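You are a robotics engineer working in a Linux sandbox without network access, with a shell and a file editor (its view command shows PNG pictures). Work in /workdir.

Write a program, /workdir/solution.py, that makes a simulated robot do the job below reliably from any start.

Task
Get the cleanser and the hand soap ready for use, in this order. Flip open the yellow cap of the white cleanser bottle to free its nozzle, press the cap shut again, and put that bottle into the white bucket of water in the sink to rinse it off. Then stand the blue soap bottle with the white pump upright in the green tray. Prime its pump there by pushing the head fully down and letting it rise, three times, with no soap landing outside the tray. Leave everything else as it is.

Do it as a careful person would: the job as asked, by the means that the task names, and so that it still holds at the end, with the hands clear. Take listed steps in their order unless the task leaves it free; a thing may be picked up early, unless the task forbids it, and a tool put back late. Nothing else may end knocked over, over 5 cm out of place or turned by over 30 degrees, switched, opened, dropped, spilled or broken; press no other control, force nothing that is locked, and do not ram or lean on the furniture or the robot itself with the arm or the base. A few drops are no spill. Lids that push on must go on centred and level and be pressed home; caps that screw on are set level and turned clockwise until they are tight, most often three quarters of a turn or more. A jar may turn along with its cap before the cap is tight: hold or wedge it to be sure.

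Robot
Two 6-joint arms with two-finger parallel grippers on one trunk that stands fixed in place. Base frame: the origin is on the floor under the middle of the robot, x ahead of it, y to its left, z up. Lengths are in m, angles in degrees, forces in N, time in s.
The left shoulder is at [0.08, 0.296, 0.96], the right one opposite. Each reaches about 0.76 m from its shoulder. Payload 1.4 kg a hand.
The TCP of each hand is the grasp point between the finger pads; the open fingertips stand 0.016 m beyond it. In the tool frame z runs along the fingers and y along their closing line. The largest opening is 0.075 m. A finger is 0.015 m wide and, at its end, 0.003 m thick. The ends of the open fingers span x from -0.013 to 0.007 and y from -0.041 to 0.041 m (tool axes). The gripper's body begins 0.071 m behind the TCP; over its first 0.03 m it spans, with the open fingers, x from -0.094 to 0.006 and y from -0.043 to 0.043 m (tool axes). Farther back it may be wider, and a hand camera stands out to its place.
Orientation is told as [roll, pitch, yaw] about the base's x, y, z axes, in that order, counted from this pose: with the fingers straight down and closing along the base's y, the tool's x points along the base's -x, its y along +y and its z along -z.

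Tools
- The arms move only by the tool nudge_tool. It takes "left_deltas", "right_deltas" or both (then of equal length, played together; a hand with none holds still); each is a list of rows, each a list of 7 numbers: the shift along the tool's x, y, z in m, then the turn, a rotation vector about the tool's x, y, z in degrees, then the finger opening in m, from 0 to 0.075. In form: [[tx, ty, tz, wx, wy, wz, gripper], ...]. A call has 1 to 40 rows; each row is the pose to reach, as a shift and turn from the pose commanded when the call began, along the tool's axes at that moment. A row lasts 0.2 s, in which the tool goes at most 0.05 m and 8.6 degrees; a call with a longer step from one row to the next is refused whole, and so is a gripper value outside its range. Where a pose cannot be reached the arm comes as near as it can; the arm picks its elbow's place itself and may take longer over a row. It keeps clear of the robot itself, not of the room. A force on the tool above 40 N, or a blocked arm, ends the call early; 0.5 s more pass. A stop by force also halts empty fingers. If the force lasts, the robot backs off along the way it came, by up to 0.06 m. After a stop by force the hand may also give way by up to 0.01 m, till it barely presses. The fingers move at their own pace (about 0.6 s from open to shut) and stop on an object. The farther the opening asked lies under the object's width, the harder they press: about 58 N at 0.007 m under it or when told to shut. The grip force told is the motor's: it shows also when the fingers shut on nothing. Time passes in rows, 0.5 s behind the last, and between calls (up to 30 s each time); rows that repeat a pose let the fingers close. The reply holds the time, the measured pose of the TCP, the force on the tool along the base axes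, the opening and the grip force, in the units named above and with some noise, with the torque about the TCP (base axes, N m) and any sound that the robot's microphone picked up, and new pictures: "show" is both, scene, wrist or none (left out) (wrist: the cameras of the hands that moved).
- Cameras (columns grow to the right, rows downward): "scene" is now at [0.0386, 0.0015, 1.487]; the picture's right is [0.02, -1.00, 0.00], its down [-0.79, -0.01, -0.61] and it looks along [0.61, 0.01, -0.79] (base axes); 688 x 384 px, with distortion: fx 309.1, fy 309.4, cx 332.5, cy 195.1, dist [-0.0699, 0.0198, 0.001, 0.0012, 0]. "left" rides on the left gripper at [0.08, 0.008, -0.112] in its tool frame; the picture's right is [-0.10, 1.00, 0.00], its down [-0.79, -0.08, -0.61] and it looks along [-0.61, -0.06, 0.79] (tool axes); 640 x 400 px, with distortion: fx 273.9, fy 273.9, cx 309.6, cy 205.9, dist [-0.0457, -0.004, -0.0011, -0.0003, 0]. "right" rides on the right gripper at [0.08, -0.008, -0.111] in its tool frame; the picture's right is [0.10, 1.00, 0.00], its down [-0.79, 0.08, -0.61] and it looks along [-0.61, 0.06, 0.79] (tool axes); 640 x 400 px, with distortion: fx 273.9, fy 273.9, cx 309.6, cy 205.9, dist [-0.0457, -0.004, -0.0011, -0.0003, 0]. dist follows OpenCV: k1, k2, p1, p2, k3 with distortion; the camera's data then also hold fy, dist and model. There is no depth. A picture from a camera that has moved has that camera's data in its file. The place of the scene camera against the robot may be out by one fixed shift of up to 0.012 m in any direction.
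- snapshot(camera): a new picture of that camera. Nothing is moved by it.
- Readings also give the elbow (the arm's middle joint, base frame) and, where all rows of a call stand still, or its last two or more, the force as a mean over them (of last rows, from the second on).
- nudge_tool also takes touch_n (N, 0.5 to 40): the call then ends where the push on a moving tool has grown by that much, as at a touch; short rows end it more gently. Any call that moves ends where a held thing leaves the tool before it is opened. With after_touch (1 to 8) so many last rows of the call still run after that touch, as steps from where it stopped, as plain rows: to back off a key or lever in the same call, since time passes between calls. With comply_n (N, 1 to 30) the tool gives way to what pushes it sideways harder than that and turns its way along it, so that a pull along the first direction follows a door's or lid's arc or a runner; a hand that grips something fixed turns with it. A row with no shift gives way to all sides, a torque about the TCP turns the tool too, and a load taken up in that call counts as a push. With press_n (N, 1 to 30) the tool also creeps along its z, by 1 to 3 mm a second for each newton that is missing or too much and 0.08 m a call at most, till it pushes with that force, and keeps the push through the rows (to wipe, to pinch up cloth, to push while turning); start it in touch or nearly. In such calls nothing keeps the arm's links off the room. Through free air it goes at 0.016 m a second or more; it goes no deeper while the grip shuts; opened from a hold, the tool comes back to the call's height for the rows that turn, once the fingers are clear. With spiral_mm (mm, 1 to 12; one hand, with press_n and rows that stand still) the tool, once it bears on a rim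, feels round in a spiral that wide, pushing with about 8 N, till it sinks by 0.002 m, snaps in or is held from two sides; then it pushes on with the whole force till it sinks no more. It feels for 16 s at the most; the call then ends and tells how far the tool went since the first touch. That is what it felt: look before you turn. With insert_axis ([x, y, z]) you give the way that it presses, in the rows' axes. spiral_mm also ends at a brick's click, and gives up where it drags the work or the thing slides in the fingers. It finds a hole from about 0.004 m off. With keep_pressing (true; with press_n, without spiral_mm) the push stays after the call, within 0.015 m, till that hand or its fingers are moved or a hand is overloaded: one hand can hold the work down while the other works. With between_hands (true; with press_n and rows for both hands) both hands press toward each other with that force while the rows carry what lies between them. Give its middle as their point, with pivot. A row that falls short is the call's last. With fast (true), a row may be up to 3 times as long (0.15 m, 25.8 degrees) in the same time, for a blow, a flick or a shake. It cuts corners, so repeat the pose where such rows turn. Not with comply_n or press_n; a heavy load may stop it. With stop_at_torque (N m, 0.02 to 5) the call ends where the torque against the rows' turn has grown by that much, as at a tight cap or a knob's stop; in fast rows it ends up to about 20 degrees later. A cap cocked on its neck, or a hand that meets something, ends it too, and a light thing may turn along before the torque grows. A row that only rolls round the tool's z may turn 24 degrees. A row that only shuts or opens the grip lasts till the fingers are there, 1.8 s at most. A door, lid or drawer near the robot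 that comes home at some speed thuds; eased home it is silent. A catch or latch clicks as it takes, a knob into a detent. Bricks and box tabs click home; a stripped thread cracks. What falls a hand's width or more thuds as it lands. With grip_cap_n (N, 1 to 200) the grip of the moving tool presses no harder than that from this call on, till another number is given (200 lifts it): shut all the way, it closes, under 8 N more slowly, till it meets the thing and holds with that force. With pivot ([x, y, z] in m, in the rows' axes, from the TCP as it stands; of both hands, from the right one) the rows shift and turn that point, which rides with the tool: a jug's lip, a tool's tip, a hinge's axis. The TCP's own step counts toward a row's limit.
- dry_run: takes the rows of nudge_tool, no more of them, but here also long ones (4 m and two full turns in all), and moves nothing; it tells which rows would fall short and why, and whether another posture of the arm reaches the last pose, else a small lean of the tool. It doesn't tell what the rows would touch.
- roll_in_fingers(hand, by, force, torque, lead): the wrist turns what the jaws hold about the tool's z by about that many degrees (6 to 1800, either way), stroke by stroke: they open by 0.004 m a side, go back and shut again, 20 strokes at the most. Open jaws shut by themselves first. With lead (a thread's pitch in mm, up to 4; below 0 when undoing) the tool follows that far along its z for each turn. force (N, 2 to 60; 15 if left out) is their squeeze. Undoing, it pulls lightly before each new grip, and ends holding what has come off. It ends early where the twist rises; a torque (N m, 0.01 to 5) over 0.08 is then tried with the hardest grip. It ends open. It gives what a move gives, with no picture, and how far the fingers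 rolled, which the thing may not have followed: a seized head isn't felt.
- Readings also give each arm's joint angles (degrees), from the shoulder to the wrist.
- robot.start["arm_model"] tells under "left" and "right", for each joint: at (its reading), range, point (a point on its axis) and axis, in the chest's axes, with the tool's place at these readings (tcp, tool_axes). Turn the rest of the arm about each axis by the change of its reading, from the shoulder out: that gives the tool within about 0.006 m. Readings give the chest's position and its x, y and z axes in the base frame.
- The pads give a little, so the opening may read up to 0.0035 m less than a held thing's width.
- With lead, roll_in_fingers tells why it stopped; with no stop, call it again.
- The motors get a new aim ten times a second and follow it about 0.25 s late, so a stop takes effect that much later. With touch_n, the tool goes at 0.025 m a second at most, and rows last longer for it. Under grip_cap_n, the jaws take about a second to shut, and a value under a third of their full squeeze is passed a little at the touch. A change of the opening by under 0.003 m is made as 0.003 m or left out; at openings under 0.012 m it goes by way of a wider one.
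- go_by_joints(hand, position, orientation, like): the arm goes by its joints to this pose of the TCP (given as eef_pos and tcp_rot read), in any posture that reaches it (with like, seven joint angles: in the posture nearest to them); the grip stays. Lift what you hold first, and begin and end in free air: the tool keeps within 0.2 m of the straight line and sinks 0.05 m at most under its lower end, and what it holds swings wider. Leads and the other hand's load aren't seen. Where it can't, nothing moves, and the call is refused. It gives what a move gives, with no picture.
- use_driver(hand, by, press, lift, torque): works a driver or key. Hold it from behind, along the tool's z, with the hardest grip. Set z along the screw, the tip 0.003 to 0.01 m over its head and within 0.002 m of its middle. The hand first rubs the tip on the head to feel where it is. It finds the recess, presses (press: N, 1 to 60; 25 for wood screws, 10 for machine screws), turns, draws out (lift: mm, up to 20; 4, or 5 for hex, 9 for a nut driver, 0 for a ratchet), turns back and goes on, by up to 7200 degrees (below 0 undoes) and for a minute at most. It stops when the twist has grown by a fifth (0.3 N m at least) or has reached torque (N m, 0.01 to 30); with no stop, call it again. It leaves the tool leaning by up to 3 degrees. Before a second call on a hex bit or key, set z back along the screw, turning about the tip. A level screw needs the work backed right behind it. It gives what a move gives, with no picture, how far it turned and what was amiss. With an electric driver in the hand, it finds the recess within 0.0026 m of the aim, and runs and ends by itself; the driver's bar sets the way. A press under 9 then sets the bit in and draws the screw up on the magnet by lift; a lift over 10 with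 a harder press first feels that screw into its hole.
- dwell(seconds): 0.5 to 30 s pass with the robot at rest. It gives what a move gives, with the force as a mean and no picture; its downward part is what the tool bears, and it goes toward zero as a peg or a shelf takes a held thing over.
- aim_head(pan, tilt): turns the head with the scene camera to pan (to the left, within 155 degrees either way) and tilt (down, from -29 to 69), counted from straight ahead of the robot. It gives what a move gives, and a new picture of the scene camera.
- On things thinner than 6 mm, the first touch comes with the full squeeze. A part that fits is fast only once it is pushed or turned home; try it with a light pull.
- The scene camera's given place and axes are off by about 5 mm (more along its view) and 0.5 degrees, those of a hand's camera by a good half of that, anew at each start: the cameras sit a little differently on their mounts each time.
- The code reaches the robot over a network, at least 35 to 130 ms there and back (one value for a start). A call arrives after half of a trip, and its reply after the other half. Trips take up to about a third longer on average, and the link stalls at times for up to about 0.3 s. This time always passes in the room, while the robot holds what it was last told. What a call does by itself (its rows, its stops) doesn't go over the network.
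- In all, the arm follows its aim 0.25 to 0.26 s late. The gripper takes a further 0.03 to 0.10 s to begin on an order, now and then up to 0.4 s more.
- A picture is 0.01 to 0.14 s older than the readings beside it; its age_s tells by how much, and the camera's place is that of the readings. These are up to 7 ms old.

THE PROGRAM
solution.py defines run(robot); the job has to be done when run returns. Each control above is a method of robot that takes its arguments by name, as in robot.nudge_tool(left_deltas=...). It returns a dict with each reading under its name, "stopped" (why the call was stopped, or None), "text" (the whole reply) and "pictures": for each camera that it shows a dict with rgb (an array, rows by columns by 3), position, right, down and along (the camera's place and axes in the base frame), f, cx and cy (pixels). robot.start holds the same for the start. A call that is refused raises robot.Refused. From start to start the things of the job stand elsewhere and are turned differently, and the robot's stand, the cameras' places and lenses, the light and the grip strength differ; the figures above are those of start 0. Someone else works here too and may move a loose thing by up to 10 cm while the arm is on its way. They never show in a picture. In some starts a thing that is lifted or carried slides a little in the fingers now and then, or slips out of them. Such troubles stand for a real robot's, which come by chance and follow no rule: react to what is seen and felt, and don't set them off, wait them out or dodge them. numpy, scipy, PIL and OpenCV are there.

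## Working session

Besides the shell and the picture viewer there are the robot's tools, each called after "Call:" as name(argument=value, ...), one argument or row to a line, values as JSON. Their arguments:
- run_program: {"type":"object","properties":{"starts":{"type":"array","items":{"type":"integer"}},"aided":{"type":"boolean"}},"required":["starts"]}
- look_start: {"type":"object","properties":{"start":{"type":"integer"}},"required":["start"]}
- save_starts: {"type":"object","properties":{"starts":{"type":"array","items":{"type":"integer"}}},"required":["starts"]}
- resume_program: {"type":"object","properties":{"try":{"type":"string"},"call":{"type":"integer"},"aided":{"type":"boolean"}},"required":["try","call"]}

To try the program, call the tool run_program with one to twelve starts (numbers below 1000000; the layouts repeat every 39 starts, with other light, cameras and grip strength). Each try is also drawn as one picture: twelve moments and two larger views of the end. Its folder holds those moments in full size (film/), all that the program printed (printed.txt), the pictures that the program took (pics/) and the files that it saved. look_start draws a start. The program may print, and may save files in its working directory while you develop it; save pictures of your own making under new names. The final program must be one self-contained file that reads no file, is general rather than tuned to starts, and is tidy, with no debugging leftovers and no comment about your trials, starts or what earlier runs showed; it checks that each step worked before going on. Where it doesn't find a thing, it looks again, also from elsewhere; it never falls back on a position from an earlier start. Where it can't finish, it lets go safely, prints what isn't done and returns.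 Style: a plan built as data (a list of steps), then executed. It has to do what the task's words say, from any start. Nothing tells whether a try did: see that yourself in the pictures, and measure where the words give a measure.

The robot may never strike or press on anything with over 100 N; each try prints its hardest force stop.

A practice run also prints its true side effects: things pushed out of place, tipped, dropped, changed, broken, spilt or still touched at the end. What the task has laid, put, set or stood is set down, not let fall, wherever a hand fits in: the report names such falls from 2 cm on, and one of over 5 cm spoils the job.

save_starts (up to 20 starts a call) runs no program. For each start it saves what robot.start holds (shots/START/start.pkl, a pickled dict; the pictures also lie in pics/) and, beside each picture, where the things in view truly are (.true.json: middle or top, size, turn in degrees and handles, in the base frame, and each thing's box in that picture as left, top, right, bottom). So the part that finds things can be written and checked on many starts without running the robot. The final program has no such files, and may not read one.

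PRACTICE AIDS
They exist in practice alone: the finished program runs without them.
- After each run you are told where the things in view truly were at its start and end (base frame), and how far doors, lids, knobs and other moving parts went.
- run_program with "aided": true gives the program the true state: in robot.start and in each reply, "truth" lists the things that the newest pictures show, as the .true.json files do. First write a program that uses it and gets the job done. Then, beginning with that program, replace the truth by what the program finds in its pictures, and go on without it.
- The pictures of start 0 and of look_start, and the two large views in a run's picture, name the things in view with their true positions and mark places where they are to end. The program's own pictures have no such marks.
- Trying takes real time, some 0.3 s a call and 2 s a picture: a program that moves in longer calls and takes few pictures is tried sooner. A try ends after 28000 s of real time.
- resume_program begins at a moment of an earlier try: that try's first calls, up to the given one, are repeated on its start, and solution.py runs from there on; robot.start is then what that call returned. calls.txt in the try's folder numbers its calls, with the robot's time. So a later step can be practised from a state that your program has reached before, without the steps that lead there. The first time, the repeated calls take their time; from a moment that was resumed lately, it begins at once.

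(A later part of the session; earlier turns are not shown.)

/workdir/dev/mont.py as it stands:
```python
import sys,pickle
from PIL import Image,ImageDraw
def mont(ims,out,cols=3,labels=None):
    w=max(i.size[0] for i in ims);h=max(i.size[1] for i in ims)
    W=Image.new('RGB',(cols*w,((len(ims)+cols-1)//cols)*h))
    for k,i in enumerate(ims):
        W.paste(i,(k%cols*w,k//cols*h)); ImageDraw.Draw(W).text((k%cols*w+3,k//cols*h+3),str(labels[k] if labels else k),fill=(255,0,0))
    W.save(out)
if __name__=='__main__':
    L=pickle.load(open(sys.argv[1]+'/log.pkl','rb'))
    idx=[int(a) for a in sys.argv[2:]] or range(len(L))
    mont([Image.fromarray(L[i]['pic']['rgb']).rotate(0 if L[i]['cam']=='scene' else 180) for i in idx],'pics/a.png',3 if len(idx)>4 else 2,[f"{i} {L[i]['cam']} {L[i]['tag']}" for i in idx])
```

```bash
cd /workdir && cat src/c_arm.py src/d_room.py
```

```text
# ------------------------------------------------------------------ motion

OPEN = 0.075
FINGERTIP, PADS = np.array([0.0055, 0.0, 0.016]), np.array([-0.001, 0.0, 0.008])


def load(force=(0, 0, 0), at=(0, 0, 0), torque=(0, 0, 0)):
    """What a hand exerts: a force (base axes) at a point of the tool, and a torque."""
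    return np.array([force, at, torque], float)


def finger_bodies(opening):
    """Corners of the two wedge-shaped fingers and of their rails."""
    y = opening / 2
    finger = np.array([*product((-0.009, 0.0055), (y, y + 0.003), [0.016]),
                       *product((-0.09, 0.006), (y, y + 0.034), [-0.055])])
    return finger, finger * [1, -1, 1], np.array(list(product((-0.09, 0.006), (-0.07, 0.07), (-0.053, -0.1))))


class Arm:
    """One arm. The command runs ahead of the goal by the joints' give and friction."""

    def __init__(self, rig, side):
        self.rig, self.side = rig, side
        self.opening, self.offsets = OPEN, np.zeros(6)
        self.mount = self.told_mount = inverse(self.read_pose) @ camera_frame(rig.state["pictures"][side])
        self.rest()

    def reading(self, name):
        return np.array(self.rig.state[f"{self.side}_{name}"], float)

    @property
    def read_pose(self):
        axes = Rotation.from_euler("xyz", self.reading("tcp_rot"), degrees=True).as_matrix()
        return pose(self.reading("eef_pos"), axes @ FINGERS_DOWN)

    @property
    def joints(self):
        return joints_for(self.side, self.read_pose) + self.offsets

    @property
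    def pose(self):
        return chain(self.side, self.joints)[0]

    @property
    def width(self):
        return float(self.reading("grip_width"))

    def rest(self):
        """Take the measured pose as goal and command."""
        self.goal, self.command = self.pose, self.read_pose
        self.load, self.bias, self.lag = load(), np.zeros(6), np.zeros(6)

    def route(self, *targets, exert=None, speed=0.12, by_joints=False, rows=1):
        """Commands that lead smoothly through the targets while the load changes to `exert`."""
        knots = [self.goal, *(targets or [self.goal])]
        exert = self.load if exert is None else exert
        ends = [joints_for(self.side, knot) for knot in knots]
        lengths = [max(d, a * 0.004, 1e-6) for d, a in map(gap, knots, knots[1:])]
        marks = np.r_[0, np.cumsum(lengths)]
        travel = marks[-1] + 0.004 * np.linalg.norm(exert[0] - self.load[0])
        count = max(rows, int(np.ceil(travel / (0.2 * speed))))
        commands, before = [], ends[0]
        for share in (1 - np.cos(np.pi * np.arange(1, count + 1) / count)) / 2:
            leg = min(np.searchsorted(marks, share * marks[-1]), len(lengths)) - 1
            part = (share * marks[-1] - marks[leg]) / lengths[leg]
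            if by_joints:
                joints = ends[leg] + part * (ends[leg + 1] - ends[leg])
            else:
                joints = joints_for(self.side, blend(knots[leg], knots[leg + 1], part))
            self.lag = np.clip(self.lag + 3 * (joints - before), -JOINT_FRICTION, JOINT_FRICTION)
            self.bias *= np.exp(-abs(joints - before).max() / 30)
            yielded = (1 - share) * give(self.side, joints, *self.load) + share * give(self.side, joints, *exert)
            aim = np.clip(joints - self.offsets + yielded + self.bias + self.lag, JOINT_LOW, JOINT_HIGH)
            commands.append(chain(self.side, aim)[0])
            before = joints
        self.goal, self.load = knots[-1], exert
        return commands

    def move(self, *targets, **how):
        self.rig.play({self: self.route(*targets, **how)})

    def settle(self, within=0.0015, tries=4):
        """Correct the command until the hand has come to its goal."""
        for _ in range(tries):
            if gap(self.pose, self.goal)[0] < within:
                break
            miss = np.clip(joints_for(self.side, self.goal) - self.joints, -1, 1)
            self.bias += 0.7 * miss
            self.lag[(miss * self.lag < 0) & (abs(miss) > 0.15)] = 0
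            self.move(rows=2)

    def grip(self, opening, force=200):
        self.opening = opening
        self.rig.play({self: [self.command] * 2}, grip_cap_n=force)
        return self.width

    def park(self, target):
        """Go to a pose in free air by the joints; the command is then known exactly."""
        angles = Rotation.from_matrix(target[:3, :3] @ FINGERS_DOWN).as_euler("xyz", degrees=True)
        self.rig.call("go_by_joints", hand=self.side, position=target[:3, 3].tolist(), orientation=angles.tolist())
        self.rest()
        self.command = target

    def look(self):
        view = View(self.rig.robot.snapshot(camera=self.side)["pictures"][self.side])
        view.joints = joints_for(self.side, view.frame @ inverse(self.told_mount))
        tool = chain(self.side, view.joints + self.offsets)[0]
        view.frame = tool @ self.mount
        view.hidden = view.shadow(*(apply(tool, body) for body in finger_bodies(self.width)))
        return view

    def calibrate(self, views):
        """Learn from the hand camera's views how the hand truly stands, and correct those views."""
        self.offsets, self.mount, frames = fit_hand(self.side, views, self.told_mount)
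        self.goal = chain(self.side, joints_for(self.side, self.command) + self.offsets - self.lag - self.bias)[0]
        for view, frame in zip(views, frames):
            view.frame = frame

    def strain(self):
        """Degrees by which each joint trails its command."""
        return joints_for(self.side, self.command) + self.offsets - self.joints

    def bears(self):
        """The upward force that the hand exerts, from how far the joints give."""
        per_newton = give(self.side, self.joints, UP, self.load[1])
        return per_newton @ self.strain() / (per_newton @ per_newton)


class Rig:
    """The robot with its newest readings."""

    def __init__(self, robot):
        self.robot, self.state = robot, robot.start
        self.left, self.right = Arm(self, "left"), Arm(self, "right")

    def call(self, name, **arguments):
        self.state = getattr(self.robot, name)(**arguments)
        return self.state

    def play(self, routes, **options):
        """Run the commands of one or both arms."""
        count = max(map(len, routes.values()))
        routes = {arm: [arm.command] + r + r[-1:] * (count - len(r)) for arm, r in routes.items()}
        rows = {arm: [] for arm in routes}
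        for k in range(count):
            steps = [gap(r[k], r[k + 1]) for r in routes.values()]
            parts = 1 + int(max(max(d / 0.048, a / 7.2) for d, a in steps))
            for arm, r in routes.items():
                rows[arm] += [blend(r[k], r[k + 1], (i + 1) / parts) for i in range(parts)]
        for first in range(0, max(map(len, rows.values())), 40):
            deltas = {}
            for arm, commands in rows.items():
                steps = [inverse(arm.command) @ c for c in commands[first:first + 40]]
                deltas[f"{arm.side}_deltas"] = [np.r_[s[:3, 3], turn_vector(s), arm.opening].tolist() for s in steps]
            stopped = self.call("nudge_tool", **deltas, **options)["stopped"]
            for arm, commands in rows.items():
                arm.command = commands[first:first + 40][-1]
                if stopped:
                    arm.rest()
            if stopped:
                raise Failed(stopped)

# ------------------------------------------------------------ keeping clear

@lru_cache
def hand_balls(opening):
    """Balls (x, y, z, radius) that fill the hand: fingers, rails, motors, camera and its stalk."""
    y = opening / 2
    finger = np.array([(0, y + .002, .010, .007), (-.004, y + .004, -.010, .011), (-.007, y + .010, -.030, .014),
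                       (-.008, y + .018, -.048, .015), (-.04, y + .017, -.045, .017), (-.078, y + .017, -.05, .017),
                       (-.008, .035, -.066, .015), (-.008, .012, -.066, .015), (-.08, .03, -.066, .015)])
    rest = [(-.044, 0, z, .032) for z in (-.09, -.11, -.13, -.16)] + [(-.12, 0, -.15, .035)]
    rest += [(x, 0, -.118, .006) for x in np.arange(-.01, .07, .015)] + [(.085, -.008, -.119, .018)]
    return np.vstack([finger, finger * [1, -1, 1, 1], rest])


def placed(frame, balls):
    return np.c_[apply(frame, balls[:, :3]), balls[:, 3]]


def arm_balls(tool, hand):
    _, (_, _, elbow, wrist, knuckle, _), _ = chain("right", joints_for("right", tool))
    forearm = np.c_[np.linspace(wrist, elbow, 5), np.full(5, 0.04)]
    return np.vstack([placed(tool, hand), np.r_[knuckle, 0.05], forearm])


def beyond_box(points, half_x, half_y, corner):
    """Level distance outside a rounded rectangle; negative inside."""
    x, y = abs(points[:, 0]) - half_x + corner, abs(points[:, 1]) - half_y + corner
    return np.hypot(np.maximum(x, 0), np.maximum(y, 0)) + np.minimum(np.maximum(x, y), 0) - corner


def clear_of(balls, beside, top):
    """Least gap between balls and an upright body, given their level distances from it."""
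    above = balls[:, 2] - top
    outside = np.hypot(np.maximum(beside, 0), np.maximum(above, 0))
    return (outside + np.minimum(np.maximum(beside, above), 0) - balls[:, 3]).min()


def beyond_bucket_wall(local):
    rise = np.clip((local[:, 2] - BUCKET_FLOOR) / (BUCKET_RIM - BUCKET_FLOOR), 0, 1)
    return beyond_box(local, 0.140 + 0.037 * rise, 0.095 + 0.022 * rise, 0.075 + 0.02 * rise)


def clear_of_bucket(balls, bucket):
    local = placed(inverse(bucket), balls)
    to_handle = np.linalg.norm(local[:, None, :3] - HANDLE, axis=2).min(1) - local[:, 3] - 0.012
    return min(clear_of(local, abs(beyond_bucket_wall(local) - 0.005) - 0.005, BUCKET_RIM), to_handle.min())


def shortfall(value, wanted):
    return max(0.0, 1 - value / wanted) ** 2


def reach_cost(tool):
    joints = joints_for("right", tool)
    return 10 * (shortfall(joint_margin("right", tool), 7) + shortfall(joints[2], 16))


def trailing(tool, exerted):
    """How far the hand stays behind its command under a load."""
    joints = joints_for("right", tool)
    return gap(chain("right", joints + give("right", joints, *exerted))[0], chain("right", joints)[0])[0]


def search(cost, low, high, tries=400, best=3):
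    """The cheapest point of a box."""
    low, high = np.array(low, float), np.array(high, float)

    def scaled(share):
        return cost(*(low + share * (high - low)))

    starts = sorted(np.random.default_rng(0).random((tries, len(low))), key=scaled)[:best]
    fits = [minimize(scaled, start, method="SLSQP", bounds=[(0, 1)] * len(low), options={"maxiter": 40, "eps": 1e-4})
            for start in starts]
    return low + min(fits, key=lambda fit: fit.fun).x * (high - low)


class Room:
    """Where things were last seen."""

    def __init__(self):
        self.sink_front = self.sink_side = None
        self.bucket = self.tray = self.cap = self.pump = None

    def clearance(self, balls, bottles=True):
        x, y = balls[:, 0] - self.sink_front, balls[:, 1] - self.sink_side
        gaps = [clear_of(balls, np.minimum(x, y), SINK_RIM), clear_of(balls, np.maximum(0.10 - x, y + 0.22), 1.11)]
        if self.bucket is not None:
            gaps.append(clear_of_bucket(balls, self.bucket))
        if self.tray is not None:
            gaps.append(clear_of(balls, beyond_box(placed(inverse(self.tray), balls), *TRAY_HALF, 0.018), TRAY_RIM))
        for top in (self.cap, self.pump) if bottles else ():
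            if top is not None:
                beside = np.linalg.norm(balls[:, :2] - top[:2, 3], axis=1)
                gaps += [clear_of(balls, beside - 0.024, top[2, 3]), clear_of(balls, beside - 0.04, top[2, 3] - 0.045)]
        return min(gaps)

    def hand_clearance(self, tool, opening=OPEN, bottles=True):
        return self.clearance(arm_balls(tool, hand_balls(opening)), bottles)

    def allows(self, tools, opening=OPEN):
        return all(reach_cost(tool) < 0.5 and self.hand_clearance(tool, opening, False) > 0.008 for tool in tools)

    def way(self, start, end):
        """Poses that lead the empty hand by its joints from one pose to another, clear of everything."""
        ends = np.array([joints_for("right", start), joints_for("right", end)])
        tight = [(tool, self.hand_clearance(tool) - 0.003) for tool in (start, end)]

        def free(joints):
            tool = chain("right", joints)[0]
            wanted = min(0.025, *(least + 0.15 * gap(tool, there)[0] for there, least in tight))
            return self.hand_clearance(tool) >= wanted

        chance = np.random.default_rng(0)
        for scatter in np.linspace(0, 1, 600):
            vias = np.linspace(*ends, 4)[1:3] + (scatter > 0) * (4 + 25 * scatter) * chance.normal(size=(2, 6))
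            vias = np.clip(vias, JOINT_LOW + 5, JOINT_HIGH - 5)
            knots = [ends[0], *vias, ends[1]]
            steps = (j for a, b in zip(knots, knots[1:]) for j in np.linspace(a, b, 3 + int(abs(a - b).max() / 3)))
            if all(map(free, vias)) and all(map(free, steps)):
                return [chain("right", via)[0] for via in vias] + [end]
        raise Failed("no free way for the hand")
```

```bash
cd /workdir && cat src/e_job.py src/f_plan.py
```

```text
# ----------------------------------------------------------------- the job

# Joint angles at which the hand camera overlooks the sink from well above it.
OVERLOOKS = [(-22, -100, 76, 66, 42, -50), (-5, -120, 100, 55, 20, 20), (8, -105, 80, 74, 8, -35),
             (35, -92, 72, 76, -8, 5), (38, -78, 54, 64, -40, 58), (30, -50, 28, 54, -10, -20),
             (16, -72, 44, 58, 2, 5)]
ASIDE = pose([0.30, -0.47, 1.10], aimed(-10, 50))
CLEANSER_WEIGHT, SOAP_WEIGHT = 7.0, 2.4
CLEANSER = np.array([(0, y, z, 0.024) for y, z in product((-0.017, 0.017), (-0.2, -0.16, -0.12, -0.08))])
LID_DIP, LID_SHUT, LID_OPEN = 16, 6, 125
RISES = [0, 0.02, 0.04, 0.06, 0.08, 0.105, 0.14, 0.19, 0.25, 0.305]   # of the cleanser over the bucket's floor


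def natural_heading(place):
    return bearing(place - ARM_BASE["right"])


def backed(tool, distance):
    return tool @ pose([0, 0, -distance])


def tip_at(place, axes):
    return pose(place - axes @ FINGERTIP, axes)


def needed(thing, name):
    if thing is None:
        raise Failed(f"{name} is not seen")
    return thing


class Job:
    def __init__(self, robot):
        self.rig, self.room = Rig(robot), Room()
        self.arm = self.rig.right
        self.scene_shift = np.zeros(3)
        self.trail, self.weight = [], 0.0   # the way that a held thing has come, and its weight
        self.pump_force, self.strokes = 19.0, 0

    # Moving about

    def go(self, target):
        self.arm.move(*self.room.way(self.arm.goal, target), speed=0.18, by_joints=True)

    def withdraw(self, distance):
        self.arm.move(shifted(self.arm.goal, -distance * toward(bearing(self.arm.goal[:3, 2]))))

    def take(self, grip, width, weight):
        self.arm.move(grip, speed=0.06)
        self.arm.settle()
        if abs(self.arm.grip(0) - width) > 0.008:
            raise Failed("the fingers missed the bottle")
        self.trail, self.weight = [grip], weight

    def lift(self, *way):
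        arm = self.arm
        self.rig.play({arm: arm.route(exert=load(self.weight * UP)) + arm.route(*way)})
        self.trail += way
        PX.hand(arm, 'lifted')  # DEV
        if arm.bears() < 0.5 * self.weight:
            raise Failed("the bottle did not come along")

    def set_down(self, *way, rows):
        """Carry the held thing along a way, then let its support take its weight."""
        arm = self.arm
        self.trail += way
        self.rig.play({arm: arm.route(*way, speed=0.3, rows=rows) + arm.route(exert=load(-0.5 * UP), rows=6)})
        PX.hand(arm, 'down')  # DEV

    def release(self, opening=OPEN):
        """Open by degrees, so that a leaning bottle comes upright between the fingers."""
        self.arm.grip(min(self.arm.width + 0.012, opening))
        self.arm.grip(opening)
        self.trail = []

    def let_go(self):
        """Put back whatever is held and take the hand clear."""
        arm = self.arm
        if self.trail:
            reached = int(np.argmin([gap(tool, arm.pose)[0] for tool in self.trail]))
            if arm.width > 0.01:
                self.rig.play({arm: arm.route(exert=load(self.weight * UP)) + arm.route(*self.trail[reached::-1], speed=0.14)
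                               + arm.route(exert=load(), rows=5)})
                self.release()
            elif reached:
                arm.move(*self.trail[reached:0:-1])
            self.trail = []
        arm.move(exert=load(), speed=0.05)
        if self.room.sink_front is not None:
            arm.grip(min(arm.width + 0.014, OPEN))
            if self.room.hand_clearance(arm.goal) < 0.015:
                arm.move(backed(arm.goal, 0.045))
            arm.opening = OPEN
            self.go(ASIDE)
            arm.park(ASIDE)

    # Looking

    def look_from_head(self):
        view = View(self.rig.call("aim_head", pan=-12, tilt=48)["pictures"]["scene"])
        view.frame = shifted(view.frame, self.scene_shift)
        balls = arm_balls(self.arm.pose, hand_balls(self.arm.opening))
        corners = balls[:, None, :3] + balls[:, None, 3:] * np.array(list(product((-1, 1), repeat=3)))
        view.hidden = view.shadow(*corners, corners[-5:].reshape(-1, 3))
        return view

    def overlook(self):
        """A view from the head with the hand aside, and the hand camera's views from above."""
        scene, views = self.look_from_head(), []
        for joints in OVERLOOKS:
            self.arm.move(chain("right", joints)[0], speed=0.2, by_joints=True)
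            views.append(self.arm.look())
        return scene, views

    def look_around(self, top, swings):
        """Views of a bottle's top from close by and from several sides, as steep as the arm allows."""
        views = []
        for heading in natural_heading(top) + np.array(swings):
            tools = (pose(top + 0.04 * UP - (0.04 + 0.009 * k) * toward(heading), aimed(heading, 56 - 2.5 * k))
                     for k in range(18))
            tool = next((t for t in tools if reach_cost(t) == 0 and self.room.hand_clearance(t) > 0.02), None)
            if tool is not None:
                self.go(tool)
                views.append(self.arm.look())
        return views

    def survey(self):
        arm, room, rig = self.arm, self.room, self.rig
        rig.play({a: a.route(shifted(a.pose, max(1.07 - a.pose[2, 3], 0) * UP)) for a in (rig.left, rig.right)})
        rig.left.park(pose([0.22, 0.36, 1.07], aimed(15, 70)))
        arm.park(ASIDE)
        scene, views = self.overlook()
        arm.calibrate(views)
        level = LEDGE + CLEANSER_HEIGHT - 0.011
        middle = needed(locate(views, "yellow", level), "the cleanser")
        from_head = locate([scene], "yellow", level, middle, 0.04)
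        if from_head is not None:
            self.scene_shift, scene.frame = self.scene_shift + middle - from_head, shifted(scene.frame, middle - from_head)
        room.sink_front, room.sink_side = see_counter_edge(scene) + 0.08, middle[1] - 0.042
        room.bucket, room.tray = see_bucket(scene, views), see_tray(scene)
        room.cap = pose(middle + 0.011 * UP)
        close = self.look_around(room.cap[:3, 3], (45, -40, 0))
        arm.calibrate(views + close)
        room.bucket = see_bucket(scene, views + close)
        self.place_cap(close, views)

    def place_cap(self, close, views):
        tops = [top for top in map(see_cap, close) if top is not None]
        if len(tops) < 2 or np.ptp(tops, axis=0).max() > 0.015:
            raise Failed("the views of the cap disagree")
        top = np.mean(tops, 0)
        self.room.cap = pose(top, turn([0, 0, see_tab(views + close, top)]))
        PX.survey(self)  # DEV

    def find_cleanser(self, shut=True):
        scene, views = self.overlook()
        top = needed(locate([scene, *views], "yellow", LEDGE + CLEANSER_HEIGHT - 0.014), "the cleanser") + 0.014 * UP
        self.room.cap = pose(top, turn([0, 0, see_tab(views, top)]))
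        if shut:
            self.place_cap(self.look_around(top, (45, -40, 0)), views)

    # The flip lid

    def hinge_heading(self):
        natural = natural_heading(self.room.cap[:3, 3])
        return natural + wrap(bearing(self.room.cap[:3, 1]) - natural, 180)

    def cap_grip(self, heading, dip, beyond=0.014):
        """The fingers across the whole cap, their tips so far beyond its axis."""
        return tip_at(apply(self.room.cap, [0.001, 0, -0.014 - beyond]) + beyond * toward(heading), aimed(heading, dip))

    def lid_grip(self, angle):
        """The fingers across the lid, from its tab to its hinge side."""
        cap, axes = self.room.cap, aimed(self.hinge_heading(), LID_DIP)
        middle = apply(cap, [0.002, 0, HINGE[2]])
        return lid_swing(cap, angle) @ turned(pose(middle - 0.006 * axes[:, 0], axes), 6 * cap[:3, 1], middle)

    def lid_fork(self, angle):
        """The fingers on either face of the raised lid."""
        cap, heading = self.room.cap, self.hinge_heading()
        place = apply(lid_swing(cap, 90) @ cap, [0.004, 0, -0.005]) + 0.007 * toward(heading)
        return lid_swing(cap, angle - 90) @ tip_at(place, aimed(heading, LID_DIP))

    def lid_press(self, angle):
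        """The shut fingertips on the lid's top."""
        cap, heading = self.room.cap, self.hinge_heading()
        return tip_at(apply(lid_swing(cap, angle) @ cap, [0.005, 0, 0]) + 0.002 * toward(heading), aimed(heading, 25))

    def lid_angle(self):
        """Look at the lid; the cap's place is corrected too, mostly across the line of sight."""
        view = self.arm.look()
        cap, angle = needed(see_lid(view, self.room.cap), "the cap")
        shift, sight = (cap - self.room.cap)[:3, 3], unit(cap[:3, 3] - view.place)
        PX.tell('seen %.1f' % angle, (shift * 1e3).round(1), 'err', ((self.arm.pose - self.arm.goal)[:3, 3] * 1e3).round(1), self.arm.width, PX.m())  # DEV
        if np.linalg.norm(shift) > 0.015:
            raise Failed("the cleanser is not where it was")
        self.room.cap = shifted(cap, -0.7 * (shift @ sight) * sight)
        return angle

    def face_cleanser(self):
        """Turn the bottle on the spot where the hand cannot work along its hinge."""
        room, natural = self.room, natural_heading(self.room.cap[:3, 3])
        askew = self.hinge_heading() - natural
        if abs(askew) < 20 or abs(askew) < 48 and room.allows(
                [self.lid_grip(0), self.lid_grip(70), self.lid_fork(40), self.lid_fork(155)], 0.056):
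            return
        grips = [self.cap_grip(natural + share * askew, LID_DIP) for share in np.linspace(0.5, -0.4, 7)]
        self.go(backed(grips[0], 0.06))
        self.lid_angle()
        self.take(grips[0], 2 * CAP_RADIUS, CLEANSER_WEIGHT)
        self.arm.move(exert=load(0.8 * CLEANSER_WEIGHT * UP))
        self.set_down(*grips[1:], rows=16)
        self.release()
        self.withdraw(0.06)
        self.place_cap(self.look_around(room.cap[:3, 3], (-45, 45, 0)), [])

    def fork_lid(self):
        """Slip the fingers over the raised lid; gives its angle."""
        arm = self.arm
        arm.move(backed(self.lid_fork(self.lid_angle()), 0.035))
        angle = self.lid_angle()
        arm.opening = 0.03
        arm.move(self.lid_fork(angle), speed=0.04)
        arm.settle()
        arm.grip(0.015)
        return angle

    def open_cap(self):
        arm = self.arm
        self.face_cleanser()
        self.go(backed(self.lid_grip(0), 0.05))
        if self.lid_angle() < 45:
            arm.move(self.lid_grip(0))
            angle = self.lid_angle()
            angle = 0 if angle < LID_SHUT else angle
            arm.move(self.lid_grip(angle))
            arm.settle(0.001)
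            arm.grip(0)
            arm.move(*map(self.lid_grip, np.linspace(angle, 70, 15)), speed=0.06)
            arm.grip(0.056)
            self.withdraw(0.045)
            if self.lid_angle() < 45:
                raise Failed("the lid did not come up")
        arm.move(*map(self.lid_fork, np.linspace(self.fork_lid(), LID_RANGE + 6, 12)), speed=0.08)
        if self.lid_angle() < LID_OPEN:
            raise Failed("the lid is not wide open")

    def shut_cap(self):
        arm = self.arm
        if arm.opening == OPEN:
            self.go(backed(self.lid_grip(0), 0.05))
            if self.lid_angle() > 55:
                self.fork_lid()
        if arm.opening < OPEN:
            arm.move(*map(self.lid_fork, np.linspace(self.lid_angle(), 40, 14)), speed=0.08)
            self.withdraw(0.04)
        arm.opening = 0.0
        arm.move(shifted(self.lid_press(90), -0.04 * toward(self.hinge_heading())))
        angle = self.lid_angle()
        if angle > 65:
            raise Failed("the lid did not swing back")
        arm.move(self.lid_press(angle + 30))
        arm.settle()
        arm.move(*map(self.lid_press, np.linspace(angle + 20, 0, 10)), speed=0.03)
        for force in (5, 11):
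            arm.move(exert=load(-force * UP, FINGERTIP), speed=0.03)
            arm.move(exert=load(), speed=0.05)
            if self.lid_angle() < LID_SHUT:
                break
        arm.move(shifted(arm.goal, 0.025 * UP))
        arm.grip(OPEN)
        if self.lid_angle() > LID_SHUT:
            raise Failed("the lid is not shut")

    # The bucket

    def way_into_bucket(self):
        """The hand's poses from the grip on the ledge to the bucket's floor."""
        room, hinge = self.room, self.hinge_heading()

        def tool_at(rise, hold, x, y, heading, lean):
            low = self.cap_grip(hinge, *hold)[2, 3] - LEDGE + BUCKET_FLOOR
            return pose([x, y, low + rise], aimed(heading, hold[0] + lean))

        def cost(rise, hold, *where):
            tool = tool_at(rise, hold, *where)
            bottle = placed(inverse(room.bucket) @ tool @ inverse(self.cap_grip(hinge, *hold)) @ room.cap, CLEANSER)
            to_wall = (-beyond_bucket_wall(bottle) - bottle[:, 3]).min()
            return (shortfall(room.hand_clearance(tool, 0.055, False), 0.03) + reach_cost(tool)
                    + 0.3 * shortfall(to_wall, 0.012 + 0.08 * rise) + (where[3] / 14) ** 4)

        def end_cost(dip, beyond, *where):
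            return (cost(0, (dip, beyond), *where) + reach_cost(self.cap_grip(hinge, dip, beyond))
                    + ((dip - 30) / 60) ** 2 + 0.4 * shortfall(beyond, 0.014))

        def lift_cost(x, y, heading, lean):
            tool = tool_at(RISES[-1], hold, x, y, heading, lean)
            excess = max(0, trailing(tool, load(CLEANSER_WEIGHT * UP)) - 0.06)
            return reach_cost(tool) + (lean / 20) ** 4 + (excess / 0.006) ** 2

        def next_to(where, span, price):
            return search(lambda *new: price(*new) + 0.1 * (((new - where) / span) ** 2).sum(),
                          where - span, where + span, tries=20, best=1)

        x, y = room.bucket[:2, 3]
        hold, where = np.split(search(end_cost, [12, 0.007, x - 0.15, y - 0.15, -10, -8],
                                      [42, 0.014, x + 0.1, y + 0.15, 85, 8], tries=1500, best=6), [2])
        tools = [tool_at(0, hold, *where)]
        print('bucket plan', np.round(hold, 3), np.round(where, 3), 'clear %.3f' % room.hand_clearance(tools[0], 0.055, False))  # DEV
        for before, rise in zip(RISES, RISES[1:]):
            where = next_to(where, np.array([1, 1, 400, 250]) * (rise - before), partial(cost, rise, hold))
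            tools.append(tool_at(rise, hold, *where))
        grip = self.cap_grip(hinge, *hold)
        lifted = next_to(np.r_[grip[:2, 3], hinge, 0], np.array([0.05, 0.02, 12, 16]), lift_cost)
        return [grip, tool_at(RISES[-1], hold, *lifted), *tools[::-1]]

    def check_bucket(self):
        bucket = needed(see_bucket(self.look_from_head()), "the bucket")
        distance, angle = gap(bucket, needed(self.room.bucket, "the bucket"))
        print('bucket check %.3f %.1f' % (distance, angle))  # DEV
        if distance > 0.02 or angle > 8:
            raise Failed("the bucket is not where it was")

    def cleanser_in_bucket(self, scene):
        spots = [scene.on_level(pixels_of(patch), BUCKET_RIM).mean(0) for patch in blobs(scene.colour("yellow"), 15)]
        return any(beyond_bucket_wall(apply(inverse(self.room.bucket), [spot]))[0] < 0 for spot in spots)

    def find_bucket(self):
        self.room.bucket = needed(see_bucket(*self.overlook()), "the bucket")
        self.go(ASIDE)
        if self.cleanser_in_bucket(self.look_from_head()):
            self.room.cap = None
        else:
            self.find_cleanser()

    def rinse(self):
        arm, room = self.arm, self.room
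        if room.cap is not None:
            self.check_bucket()
            grip, lifted, *descent = self.way_into_bucket()
            if gap(arm.goal, grip)[0] > 0.08:
                self.go(backed(grip, 0.06))
                self.lid_angle()
            self.take(grip, 2 * CAP_RADIUS, CLEANSER_WEIGHT)
            self.lift(lifted)
            self.check_bucket()
            self.set_down(*descent, rows=30)
            arm.look(); PX.hand(arm, 'in bucket')  # DEV
            if arm.pose[2, 3] - descent[-1][2, 3] > 0.03:
                raise Failed("the bottle did not reach the bucket's floor")
            self.release(0.065)
            room.cap = None
            arm.move(exert=load())
            arm.move(*descent[-2::-1], speed=0.08)
            arm.opening = OPEN
            self.go(ASIDE)
        if not self.cleanser_in_bucket(self.look_from_head()):
            raise Failed("the cleanser is not in the bucket")

    # The soap

    def find_soap(self, floor=LEDGE):
        room, level = self.room, floor + 0.055
        scene = self.look_from_head()
        room.tray, middle = needed(see_tray(scene), "the tray"), locate([scene], "soap", level)
        PX.tray(self)  # DEV
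        if middle is None:
            middle = needed(locate(self.overlook()[1], "soap", level), "the soap")
        room.pump = pose([*middle[:2], floor + SOAP_HEIGHT])
        PX.soap(self, 'from head')  # DEV
        self.place_pump((-35, 35, 0))

    def place_pump(self, swings):
        room, top = self.room, self.room.pump[:3, 3]
        views = self.look_around(top, swings)
        middle = needed(locate(views, "soap", top[2] - 0.09, top, 0.06), "the soap")
        pump, sightings = needed(see_pump(views, pose(middle + 0.09 * UP)), "the soap's pump")
        room.pump = pose(pump[:3, 3], turn([0, 0, see_nozzle(sightings)]))
        PX.soap(self, 'placed', 'rough', ((middle - pump[:3, 3])[:2] * 1e3).round())  # DEV

    def sight_pump(self):
        self.room.pump = needed(see_pump([self.arm.look()], self.room.pump, 0.008), "the soap's pump")[0]
        PX.soap(self, 'sighted')  # DEV

    def collar_grip(self, heading, dip):
        return tip_at(apply(self.room.pump, [0, 0, -0.051]) + 0.009 * toward(heading), aimed(heading, dip))

    def collar_cost(self, heading, dip):
        """The cost of a grip on the pump's collar: tight places, and a finger that meets the nozzle."""
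        room, grip = self.room, self.collar_grip(heading, dip)
        x, y, z = apply(inverse(grip) @ room.pump, [0.026, 0, -0.012])
        caught = np.clip(min(x + 0.010 + 0.9 * (FINGERTIP[2] - z), abs(y) - 0.012), 0, 0.012)
        tight = sum(shortfall(room.hand_clearance(backed(grip, back), 0.06, False), 0.015) for back in (0, 0.045))
        return reach_cost(grip) + tight + 25 * caught + ((dip - 20) / 60) ** 2 + (heading / 200) ** 2

    def place_in_tray(self, nozzle):
        """The pump's pose in the tray: a nozzle so many degrees off the fingers is turned into line with the arm."""
        middle = self.room.tray[:3, 3]
        heading = natural_heading(middle)
        nozzle += heading - np.clip(0.8 * wrap(nozzle, 180), -50, 50)
        spot = middle - np.clip(middle[0] - 0.53, 0, 0.025) * toward(heading) - 0.015 * toward(nozzle)
        return upright(*spot[:2], nozzle, TRAY_FLOOR + SOAP_HEIGHT)

    def stand_soap(self):
        arm, room = self.arm, self.room
        room.sink_side = (room.sink_side + room.pump[1, 3] - 0.044) / 2
        heading, dip = search(self.collar_cost, [-50, 5], [50, 40], tries=200)
        print('collar grip %.0f %.0f cost %.2f clear %.3f nozzle %.0f' % (heading, dip, self.collar_cost(heading, dip), room.hand_clearance(self.collar_grip(heading, dip), 0.06, False), wrap(bearing(room.pump[:3, 0]) - heading)))  # DEV
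        self.go(shifted(backed(self.collar_grip(heading, dip), 0.045), 0.02 * UP))
        self.sight_pump()
        arm.grip(0.06)
        grip = self.collar_grip(heading, dip)
        self.take(grip, 0.029, SOAP_WEIGHT)
        homeward = -toward(natural_heading(grip[:3, 3]))
        self.lift(shifted(grip, 0.02 * UP + 0.005 * homeward), shifted(grip, 0.16 * UP + 0.07 * homeward))
        hold, nozzle = inverse(room.pump) @ grip, bearing(room.pump[:3, 0]) - heading
        room.pump = None
        self.lift(shifted(self.place_in_tray(nozzle) @ hold, 0.07 * UP))
        room.tray = needed(see_tray(self.look_from_head()), "the tray")
        PX.tray(self)  # DEV
        heading = bearing(arm.pose[:3, 2])
        held = see_held_soap(arm.look(), arm.pose @ inverse(hold), heading)
        PX.held(self, held)  # DEV
        pump = self.place_in_tray(nozzle)
        put = pump @ inverse(held) @ arm.pose
        self.set_down(shifted(put, 0.06 * UP), put, rows=12)
        arm.look(); PX.held(self, pump)  # DEV
        if arm.pose[2, 3] - arm.goal[2, 3] > 0.02:
            raise Failed("the bottle did not reach the tray's floor")
        self.release()
        room.pump = pump
        arm.move(backed(arm.goal, 0.06), exert=load(), speed=0.06)
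        self.check_soap()

    def check_soap(self):
        """The bottle stands upright in the tray, with its nozzle well inside the rim."""
        self.place_pump((30, -35, 0))
        spots = apply(inverse(self.room.tray) @ self.room.pump, [[0, 0, 0], [0.04, 0, 0]])
        if beyond_box(spots, *TRAY_HALF, 0.018).max() > -0.012:
            raise Failed("the soap would not land in the tray")

    def head_grip(self, heading, dip):
        """The pads on either side of the domed head, off which bare fingertips would slide."""
        axes = aimed(heading, dip)
        return pose(apply(self.room.pump, [0, 0, -0.0065]) - axes @ PADS, axes)

    def head_cost(self, heading, dip):
        above = shifted(self.head_grip(heading, dip), 0.028 * UP)
        return (reach_cost(above) + shortfall(self.room.hand_clearance(above, 0.04, False), 0.04)
                + shortfall(JOINT_HIGH[3] - joints_for("right", above)[3], 13) + shortfall(dip, 38)
                + 10 * trailing(above, load(-self.pump_force * UP, PADS))
                + (wrap(heading - bearing(self.room.pump[:3, 0]), 180) / 60) ** 2)

    def push_pump(self):
        """Push the head down and let it rise; the stroke counts if the head is seen down or blocks the arm."""
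        arm, room = self.arm, self.room
        how = search(self.head_cost, [-60, 25], [45, 52], tries=100, best=2)
        if arm.opening == OPEN:
            self.go(shifted(self.head_grip(*how), 0.028 * UP))
            arm.grip(0.042)
        self.sight_pump()
        grip = self.head_grip(*how)
        arm.move(grip, speed=0.04)
        arm.settle(0.001)
        if not 0.016 < arm.grip(0) < 0.030:
            raise Failed("the fingers missed the pump's head")
        e0 = inverse(pose(room.pump[:3, 3], turn([0, 0, how[0]]))) @ arm.pose  # DEV
        w0 = arm.width  # DEV
        # The push eases for the picture, since an arm that stays far behind its command is stopped.
        holding = min(self.pump_force - 2, 0.1 / trailing(grip, load(-UP, PADS)))
        down = arm.route(shifted(grip, -0.014 * UP), exert=load(-self.pump_force * UP, PADS), speed=0.04)
        try:
            self.rig.play({arm: down + down[-1:] * 2 + arm.route(exert=load(-holding * UP, PADS))})
        except Failed as stop:
            self.strokes += "blocked" in str(stop) and arm.width > 0.016
            raise
        pushed = see_stroke(arm.look(), room.pump)
        PX.press(self, how, pushed, e0, w0)  # DEV
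        arm.move(grip, exert=load(), speed=0.05)
        arm.grip(0.042)
        if needed(pushed, "the soap's pump") < 0.7 * STROKE:
            self.pump_force += 3
            raise Failed("the pump's head did not go fully down")
        self.strokes += 1

    def prime(self, number):
        if self.strokes < number:
            self.push_pump()
        risen = see_stroke(self.arm.look(), self.room.pump)  # DEV
        PX.soap(self, 'risen', risen)  # DEV
        if needed(risen, "the soap's pump") > STROKE / 2:
            raise Failed("the pump's head did not rise")

    def clear_hands(self):
        self.arm.opening = OPEN
        self.go(ASIDE)


# ---------------------------------------------------------------- the plan

# Each step: what it achieves, how it is done, and how things are found anew before it is tried again.
PLAN = [
    ("find the cleanser, the bucket and the tray", Job.survey, None),
    ("flip the cleanser's cap open", Job.open_cap, Job.find_cleanser),
    ("press the cap shut", Job.shut_cap, partial(Job.find_cleanser, shut=False)),
    ("put the cleanser into the bucket", Job.rinse, Job.find_bucket),
    ("find the soap", Job.find_soap, None),
    ("stand the soap in the tray", Job.stand_soap, Job.find_soap),
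    *((f"make pump stroke {number} of 3", partial(Job.prime, number=number), partial(Job.find_soap, floor=TRAY_FLOOR))
      for number in (1, 2, 3)),
    ("take the hands clear", Job.clear_hands, None),
]
TRIES = 3
TRIES = 2  # DEV


def attempt(job, *actions):
    """Run the actions; tells what went wrong, or None."""
    try:
        for action in filter(None, actions):
            action(job)
    except (Failed, job.rig.robot.Refused) as trouble:
        return trouble
    return None


def run(robot):
    job = Job(robot)
    for index, (aim, action, find_anew) in enumerate(PLAN):
        for earlier_tries in range(TRIES):
            trouble = attempt(job, find_anew if earlier_tries else None, action)
            if trouble is None:
                break
            print(f"Could not {aim}: {trouble}")
            attempt(job, Job.let_go)
        else:
            print("Not done: " + "; ".join(step[0] for step in PLAN[index:]))
            return
    print("All steps are done.")
```

```bash
cd /workdir && cat dev/proxy.py && cat dev/all.py && cat dev/show.sh && cat dev/t5.py && ls runs | tail -20
```

```text
import pickle as _pk, traceback as _tb, sys as _sys, builtins as _bi, time as _tm
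np.set_printoptions(precision=4,suppress=True,linewidth=200)
_dev=open('dev.txt','w')
def print(*a):
    _bi.print(*a,file=_dev,flush=True)
    if VERBOSE or str(a[0]).startswith(('Could','Not done','All steps','  !!','MOVED')): _bi.print(*a)
def _safe(f):
    def g(*a,**k):
        try: return f(*a,**k)
        except (KeyError,AttributeError): print('  ',f.__name__,a[0].n,*[x for x in a[1:] if isinstance(x,(str,float,int))],[float(m) for m in a[0].match]); a[0].match=[]
    return g
class Proxy:
    def __init__(s,robot):
        s._r=robot; s.start=robot.start; s.Refused=robot.Refused; s.log=[]; s.calls=[]; s.last=robot.start; s.T={}; s.n=0; s.tag=''; s.match=[]; s.D=np.zeros(3); s.job=None
        s.note(robot.start)
    def note(s,r):
        for t in r.get('truth') or []:
            o=s.T.get(t['name'],{})
            if 'centre' in o and 'centre' in t and t['name'] in('bucket','peg tray','cream cleanser','hand soap bottle') and np.linalg.norm(np.subtract(o['centre'],t['centre']))>.012 and abs(o['centre'][2]-t['centre'][2])<.004 and s.last['right_grasp_force']<5: print('MOVED',s.n,s.last['time_s'],t['name'],o['centre'],o['yaw'],t['centre'],t['yaw'])
            s.T[t['name']]={**o,**t}
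    def __getattr__(s,name):
        def f(**kw):
            r=getattr(s._r,name)(**kw); s.n+=1
            if 'time_s' in r:
                s.last={k:v for k,v in r.items() if k!='pictures'}; s.calls.append((s.n,name,kw,s.last))
                if r['stopped']: print('  !!',s.n,r['stopped'][:170])
                if r.get('heard'): print('  ~~',s.n,r['heard'])
            s.note(r)
            for c,p in (r.get('pictures') or {}).items(): s.log.append(dict(tag=f'{s.n} {s.tag}',n=s.n,cam=c,pic=p,truth=r.get('truth'),state={k:v for k,v in s.last.items() if k!='pictures'}))
            return r
        return f
    def m(s): r=[float(x) for x in s.match]; s.match=[]; return r
    @_safe
    def tell(s,*a):
        l=s.T['cream cleanser flip lid'];c=s.T['cream cleanser']
        print('  T',s.n,'lid',l['now'],c['centre'],c['yaw'],c['tilt'],*a)
    @_safe
    def survey(s,j):
        _pk.dump((j.arm.offsets,j.arm.mount,j.arm.told_mount,s.D,j.scene_shift),open('cal.pkl','wb'))
        r=j.room; c=np.array(s.T['cream cleanser flip lid']['centre'])+[0,0,.005]; s.D=D=r.cap[:3,3]-c
        e=lambda F,n,p:None if F is None else (((F[:2,3]-D[:2]-s.T[n]['centre'][:2])*1e3).round().tolist(),round(wrap(bearing(F[:3,0])-s.T[n]['yaw'],p),1))
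        print('off',j.arm.offsets.round(1),'mount',((j.arm.mount-j.arm.told_mount)[:3,3]*1e3).round(1),'D',(D*1e3).round(1),'tab',round(wrap(bearing(r.cap[:3,0])+90-s.T['cream cleanser']['yaw'])),'bucket',e(r.bucket,'bucket',360),'tray',e(r.tray,'peg tray',180),'front',round(r.sink_front-D[0],3))
        _pk.dump((j.arm.offsets,j.arm.mount,j.arm.told_mount,D,j.scene_shift),open('cal.pkl','wb'))
    def hand(s,a,*x): s.tell(*x,'at %s err %s F %.1f lag %.3f w %.4f'%(a.pose[:3,3].round(3),((a.pose-a.goal)[:3,3]*1e3).round(1),a.bears(),gap(a.command,a.read_pose)[0],a.width),s.T.get('bucket',{}).get('centre'))
    def ptrue(s): return np.array(s.T['hand soap pump']['handles'][0])+s.D
    @_safe
    def soap(s,j,*x):
        P=j.room.pump; b=s.T['hand soap bottle']; print('  S',s.n,*x,'err',((P[:3,3]-s.ptrue())*1e3).round(1),'nozzle',round(wrap(bearing(P[:3,0])-b['yaw']-199)),b['centre'],b['tilt'],s.m())
    @_safe
    def held(s,j,P):
        b=s.T['hand soap bottle']; ax=unit(s.ptrue()-s.D-b['centre'])
        print('  H',s.n,'err',((P[:3,3]-s.ptrue())*1e3).round(1),'axis true',np.degrees(ax[:2]).round(),'seen',np.degrees(P[:2,2]).round(),'nozzle',round(wrap(bearing(P[:3,0])-b['yaw']-199)),b['foot_top_z'],j.arm.width)
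    @_safe
    def tray(s,j): F=j.room.tray; t=s.T['peg tray']; print('  tray',s.n,((F[:2,3]-s.D[:2]-t['centre'][:2])*1e3).round(),round(wrap(bearing(F[:3,0])-t['yaw'],180)))
    def press(s,j,how,pushed,e0,w0):
        a=j.arm; e=inverse(pose(j.room.pump[:3,3],turn([0,0,how[0]])))@a.pose
        print('  P',s.n,np.round(how),'seen',pushed,'true',s.T.get('hand soap pump',{}).get('now'),s.T.get('hand soap bottle',{}).get('tilt'),(apply(e0,PADS)*1e3).round(1),(apply(e,PADS)*1e3).round(1),'w',w0,a.width,'noz',round(wrap(bearing(j.room.pump[:3,0])-how[0])),'lag %.3f'%gap(a.command,a.read_pose)[0],s.m())
_run=run
VERBOSE='main' in globals()
def run(robot):
    global PX
    PX=Proxy(robot)
    try: globals().get('main',_run)(PX)
    except Exception: _tb.print_exc(file=_sys.stdout)
    finally:
        print('cpu',round(_tm.process_time()))
        _pk.dump(PX.log,open('log.pkl','wb')); _pk.dump(PX.calls,open('calls.pkl','wb'))
import glob as _g,pickle,sys,time
exec(''.join(open(f).read() for f in sorted(_g.glob('/workdir/src/*.py'))))
from mont import mont,Image
np.set_printoptions(precision=3,suppress=True,linewidth=200)
def rd(s):
    return pose(s['right_eef_pos'],Rotation.from_euler('xyz',s['right_tcp_rot'],degrees=True).as_matrix()@FINGERS_DOWN)
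def tr(l,name):
    r={}
    for t in l['truth'] or []:
        if t['name']==name: r.update(t)
    return r
def LOG(p): return pickle.load(open(sorted(_g.glob(f'/workdir/runs/{p}'))[-1]+'/log.pkl','rb'))
def calib(L,idx):
    V=[]
    for i in idx:
        v=View(L[i]['pic']); T=rd(L[i]['state']); v.joints=joints_for('right',T); v.m=inverse(T)@v.frame; v.hidden=v.shadow(*(apply(T,b) for b in finger_bodies(L[i]['state']['right_grip_width']))); V.append(v)
    off,m,F=fit_hand('right',V,V[0].m)
    for v,f in zip(V,F): v.frame=f
    return V,off,m
def plane(v,o,eu,ev,n,m):
    U,W=np.meshgrid(np.arange(n),np.arange(m)); P=np.array(o)+U[...,None]*np.array(eu)+W[...,None]*np.array(ev)
    uv=v.project(P).astype(np.float32); return np.clip(cv2.remap(v.rgb,uv[...,0],uv[...,1],cv2.INTER_CUBIC),0,255).astype(np.uint8)
def capcrop(v,top,edge,K=None,ang=0,S=400,half=.035):
    u,w=v.project(top-[0,0,.008]); r=half*v.focal/np.linalg.norm(top-v.place); k=S/2/r
    im=cv2.warpAffine(np.clip(v.rgb,0,255).astype(np.uint8),np.array([[k,0,-(u-r)*k],[0,k,-(w-r)*k]]),(S,S),flags=cv2.INTER_CUBIC); f=lambda P:((v.project(P)-[u-r,w-r])*k).round().astype(np.int32)
    if edge is not None:
        for p in f(apply(v.frame,np.c_[edge,np.ones(len(edge))])): cv2.circle(im,tuple(map(int,p)),1,(255,0,0),-1)
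    if K is not None:
        for P in(apply(K,CAP_BASE),apply(lid_swing(K,ang)@K,LID),apply(lid_swing(K,ang)@K,TAB)): cv2.polylines(im,[cv2.convexHull(f(P))],True,(0,0,255))
    return Image.fromarray(im).rotate(180)
def views_of(run,idx):
    d=sorted(_g.glob(f'/workdir/runs/{run}'))[-1]
    L=pickle.load(open(d+'/log.pkl','rb')); off,mount,told,D,sh=pickle.load(open(d+'/cal.pkl','rb'))
    V=[]
    for i in idx:
        v=View(L[i]['pic'])
        if L[i]['cam']=='scene': v.frame=shifted(v.frame,sh)
        else:
            v.joints=joints_for('right',v.frame@inverse(told)); T=chain('right',v.joints+off)[0]; v.frame=T@mount; v.tool=T
            v.hidden=v.shadow(*(apply(T,b) for b in finger_bodies(L[i]['state']['right_grip_width'])))
        v.l=L[i]; V.append(v)
    return V,D

def soapcrop(v,P,bodies,S=380,half=.06,down=.045):
    u,w=v.project(apply(P,[0,0,-down])); r=half*v.focal/np.linalg.norm(P[:3,3]-v.place); k=S/2/r
    im=cv2.warpAffine(np.clip(255*(v.rgb/255)**.8,0,255).astype(np.uint8),np.array([[k,0,-(u-r)*k],[0,k,-(w-r)*k]]),(S,S),flags=cv2.INTER_CUBIC)
    for z in silhouette(v,P,bodies)[0]: cv2.circle(im,(int(round((z.real-u+r)*k)),int(round((z.imag-w+r)*k))),0,(255,0,0),-1)
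    return Image.fromarray(im).rotate(180)

class PX: match=[]
#!/bin/bash
# usage: show.sh RUN pattern [starts...]
r=$1; pat=$2; shift 2
for d in $( [ $# -gt 0 ] && for s in "$@"; do echo /workdir/runs/${r}_start$s; done || ls -d /workdir/runs/${r}_* ); do echo "== $(basename $d)"; grep -E "$pat" $d/dev.txt | grep -v "^Not done" | tr -s ' ' | cut -c1-175; done
import sys; sys.path.insert(0,'/workdir/dev')
from all import *
rng=np.random.default_rng(0); out=[]
for d in sorted(_g.glob('/workdir/runs/'+sys.argv[1])) if 0 else sorted(__import__('glob').glob('/workdir/runs/'+sys.argv[1])):
    run=d.split('/')[-1]
    ns=[int(l.split()[1]) for l in open(d+'/dev.txt') if l.startswith('  T') and ' seen ' in l]
    L=LOG(run); V,D=views_of(run,[k for k,l in enumerate(L) if l['n'] in ns])
    for v in V:
        c=tr(v.l,'cream cleanser'); a=tr(v.l,'cream cleanser flip lid').get('now')
        if a is None or 'centre' not in c: continue
        cap=pose(np.array(c['centre'])+[0,0,.112]+D,turn([0,0,c['yaw']-90+rng.normal()*3]))
        r=see_lid(v,shifted(cap,rng.normal(size=3)*.005))
        if r is None or abs(r[1]-a)>4.5 or gap(r[0],cap)[0]>.013: print(run,v.l['n'],a,r and (r[1].round(1),((r[0]-cap)[:3,3]*1e3).round()),PX.match[-1])
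        if r: out.append((a,r[1]-a))
out=np.array(out); print(len(out),out[out[:,0]<1,1].mean(),out[out[:,0]<1,1].std(),out[:,1].std())
020_start2
020_start3
020_start38
021_start2
021_start3
021_start38
022_start0
022_start1
022_start11
022_start24
022_start34
022_start38
023_start49
023_start52
023_start57
023_start59
023_start68
023_start75
024_start49
024_start88
```

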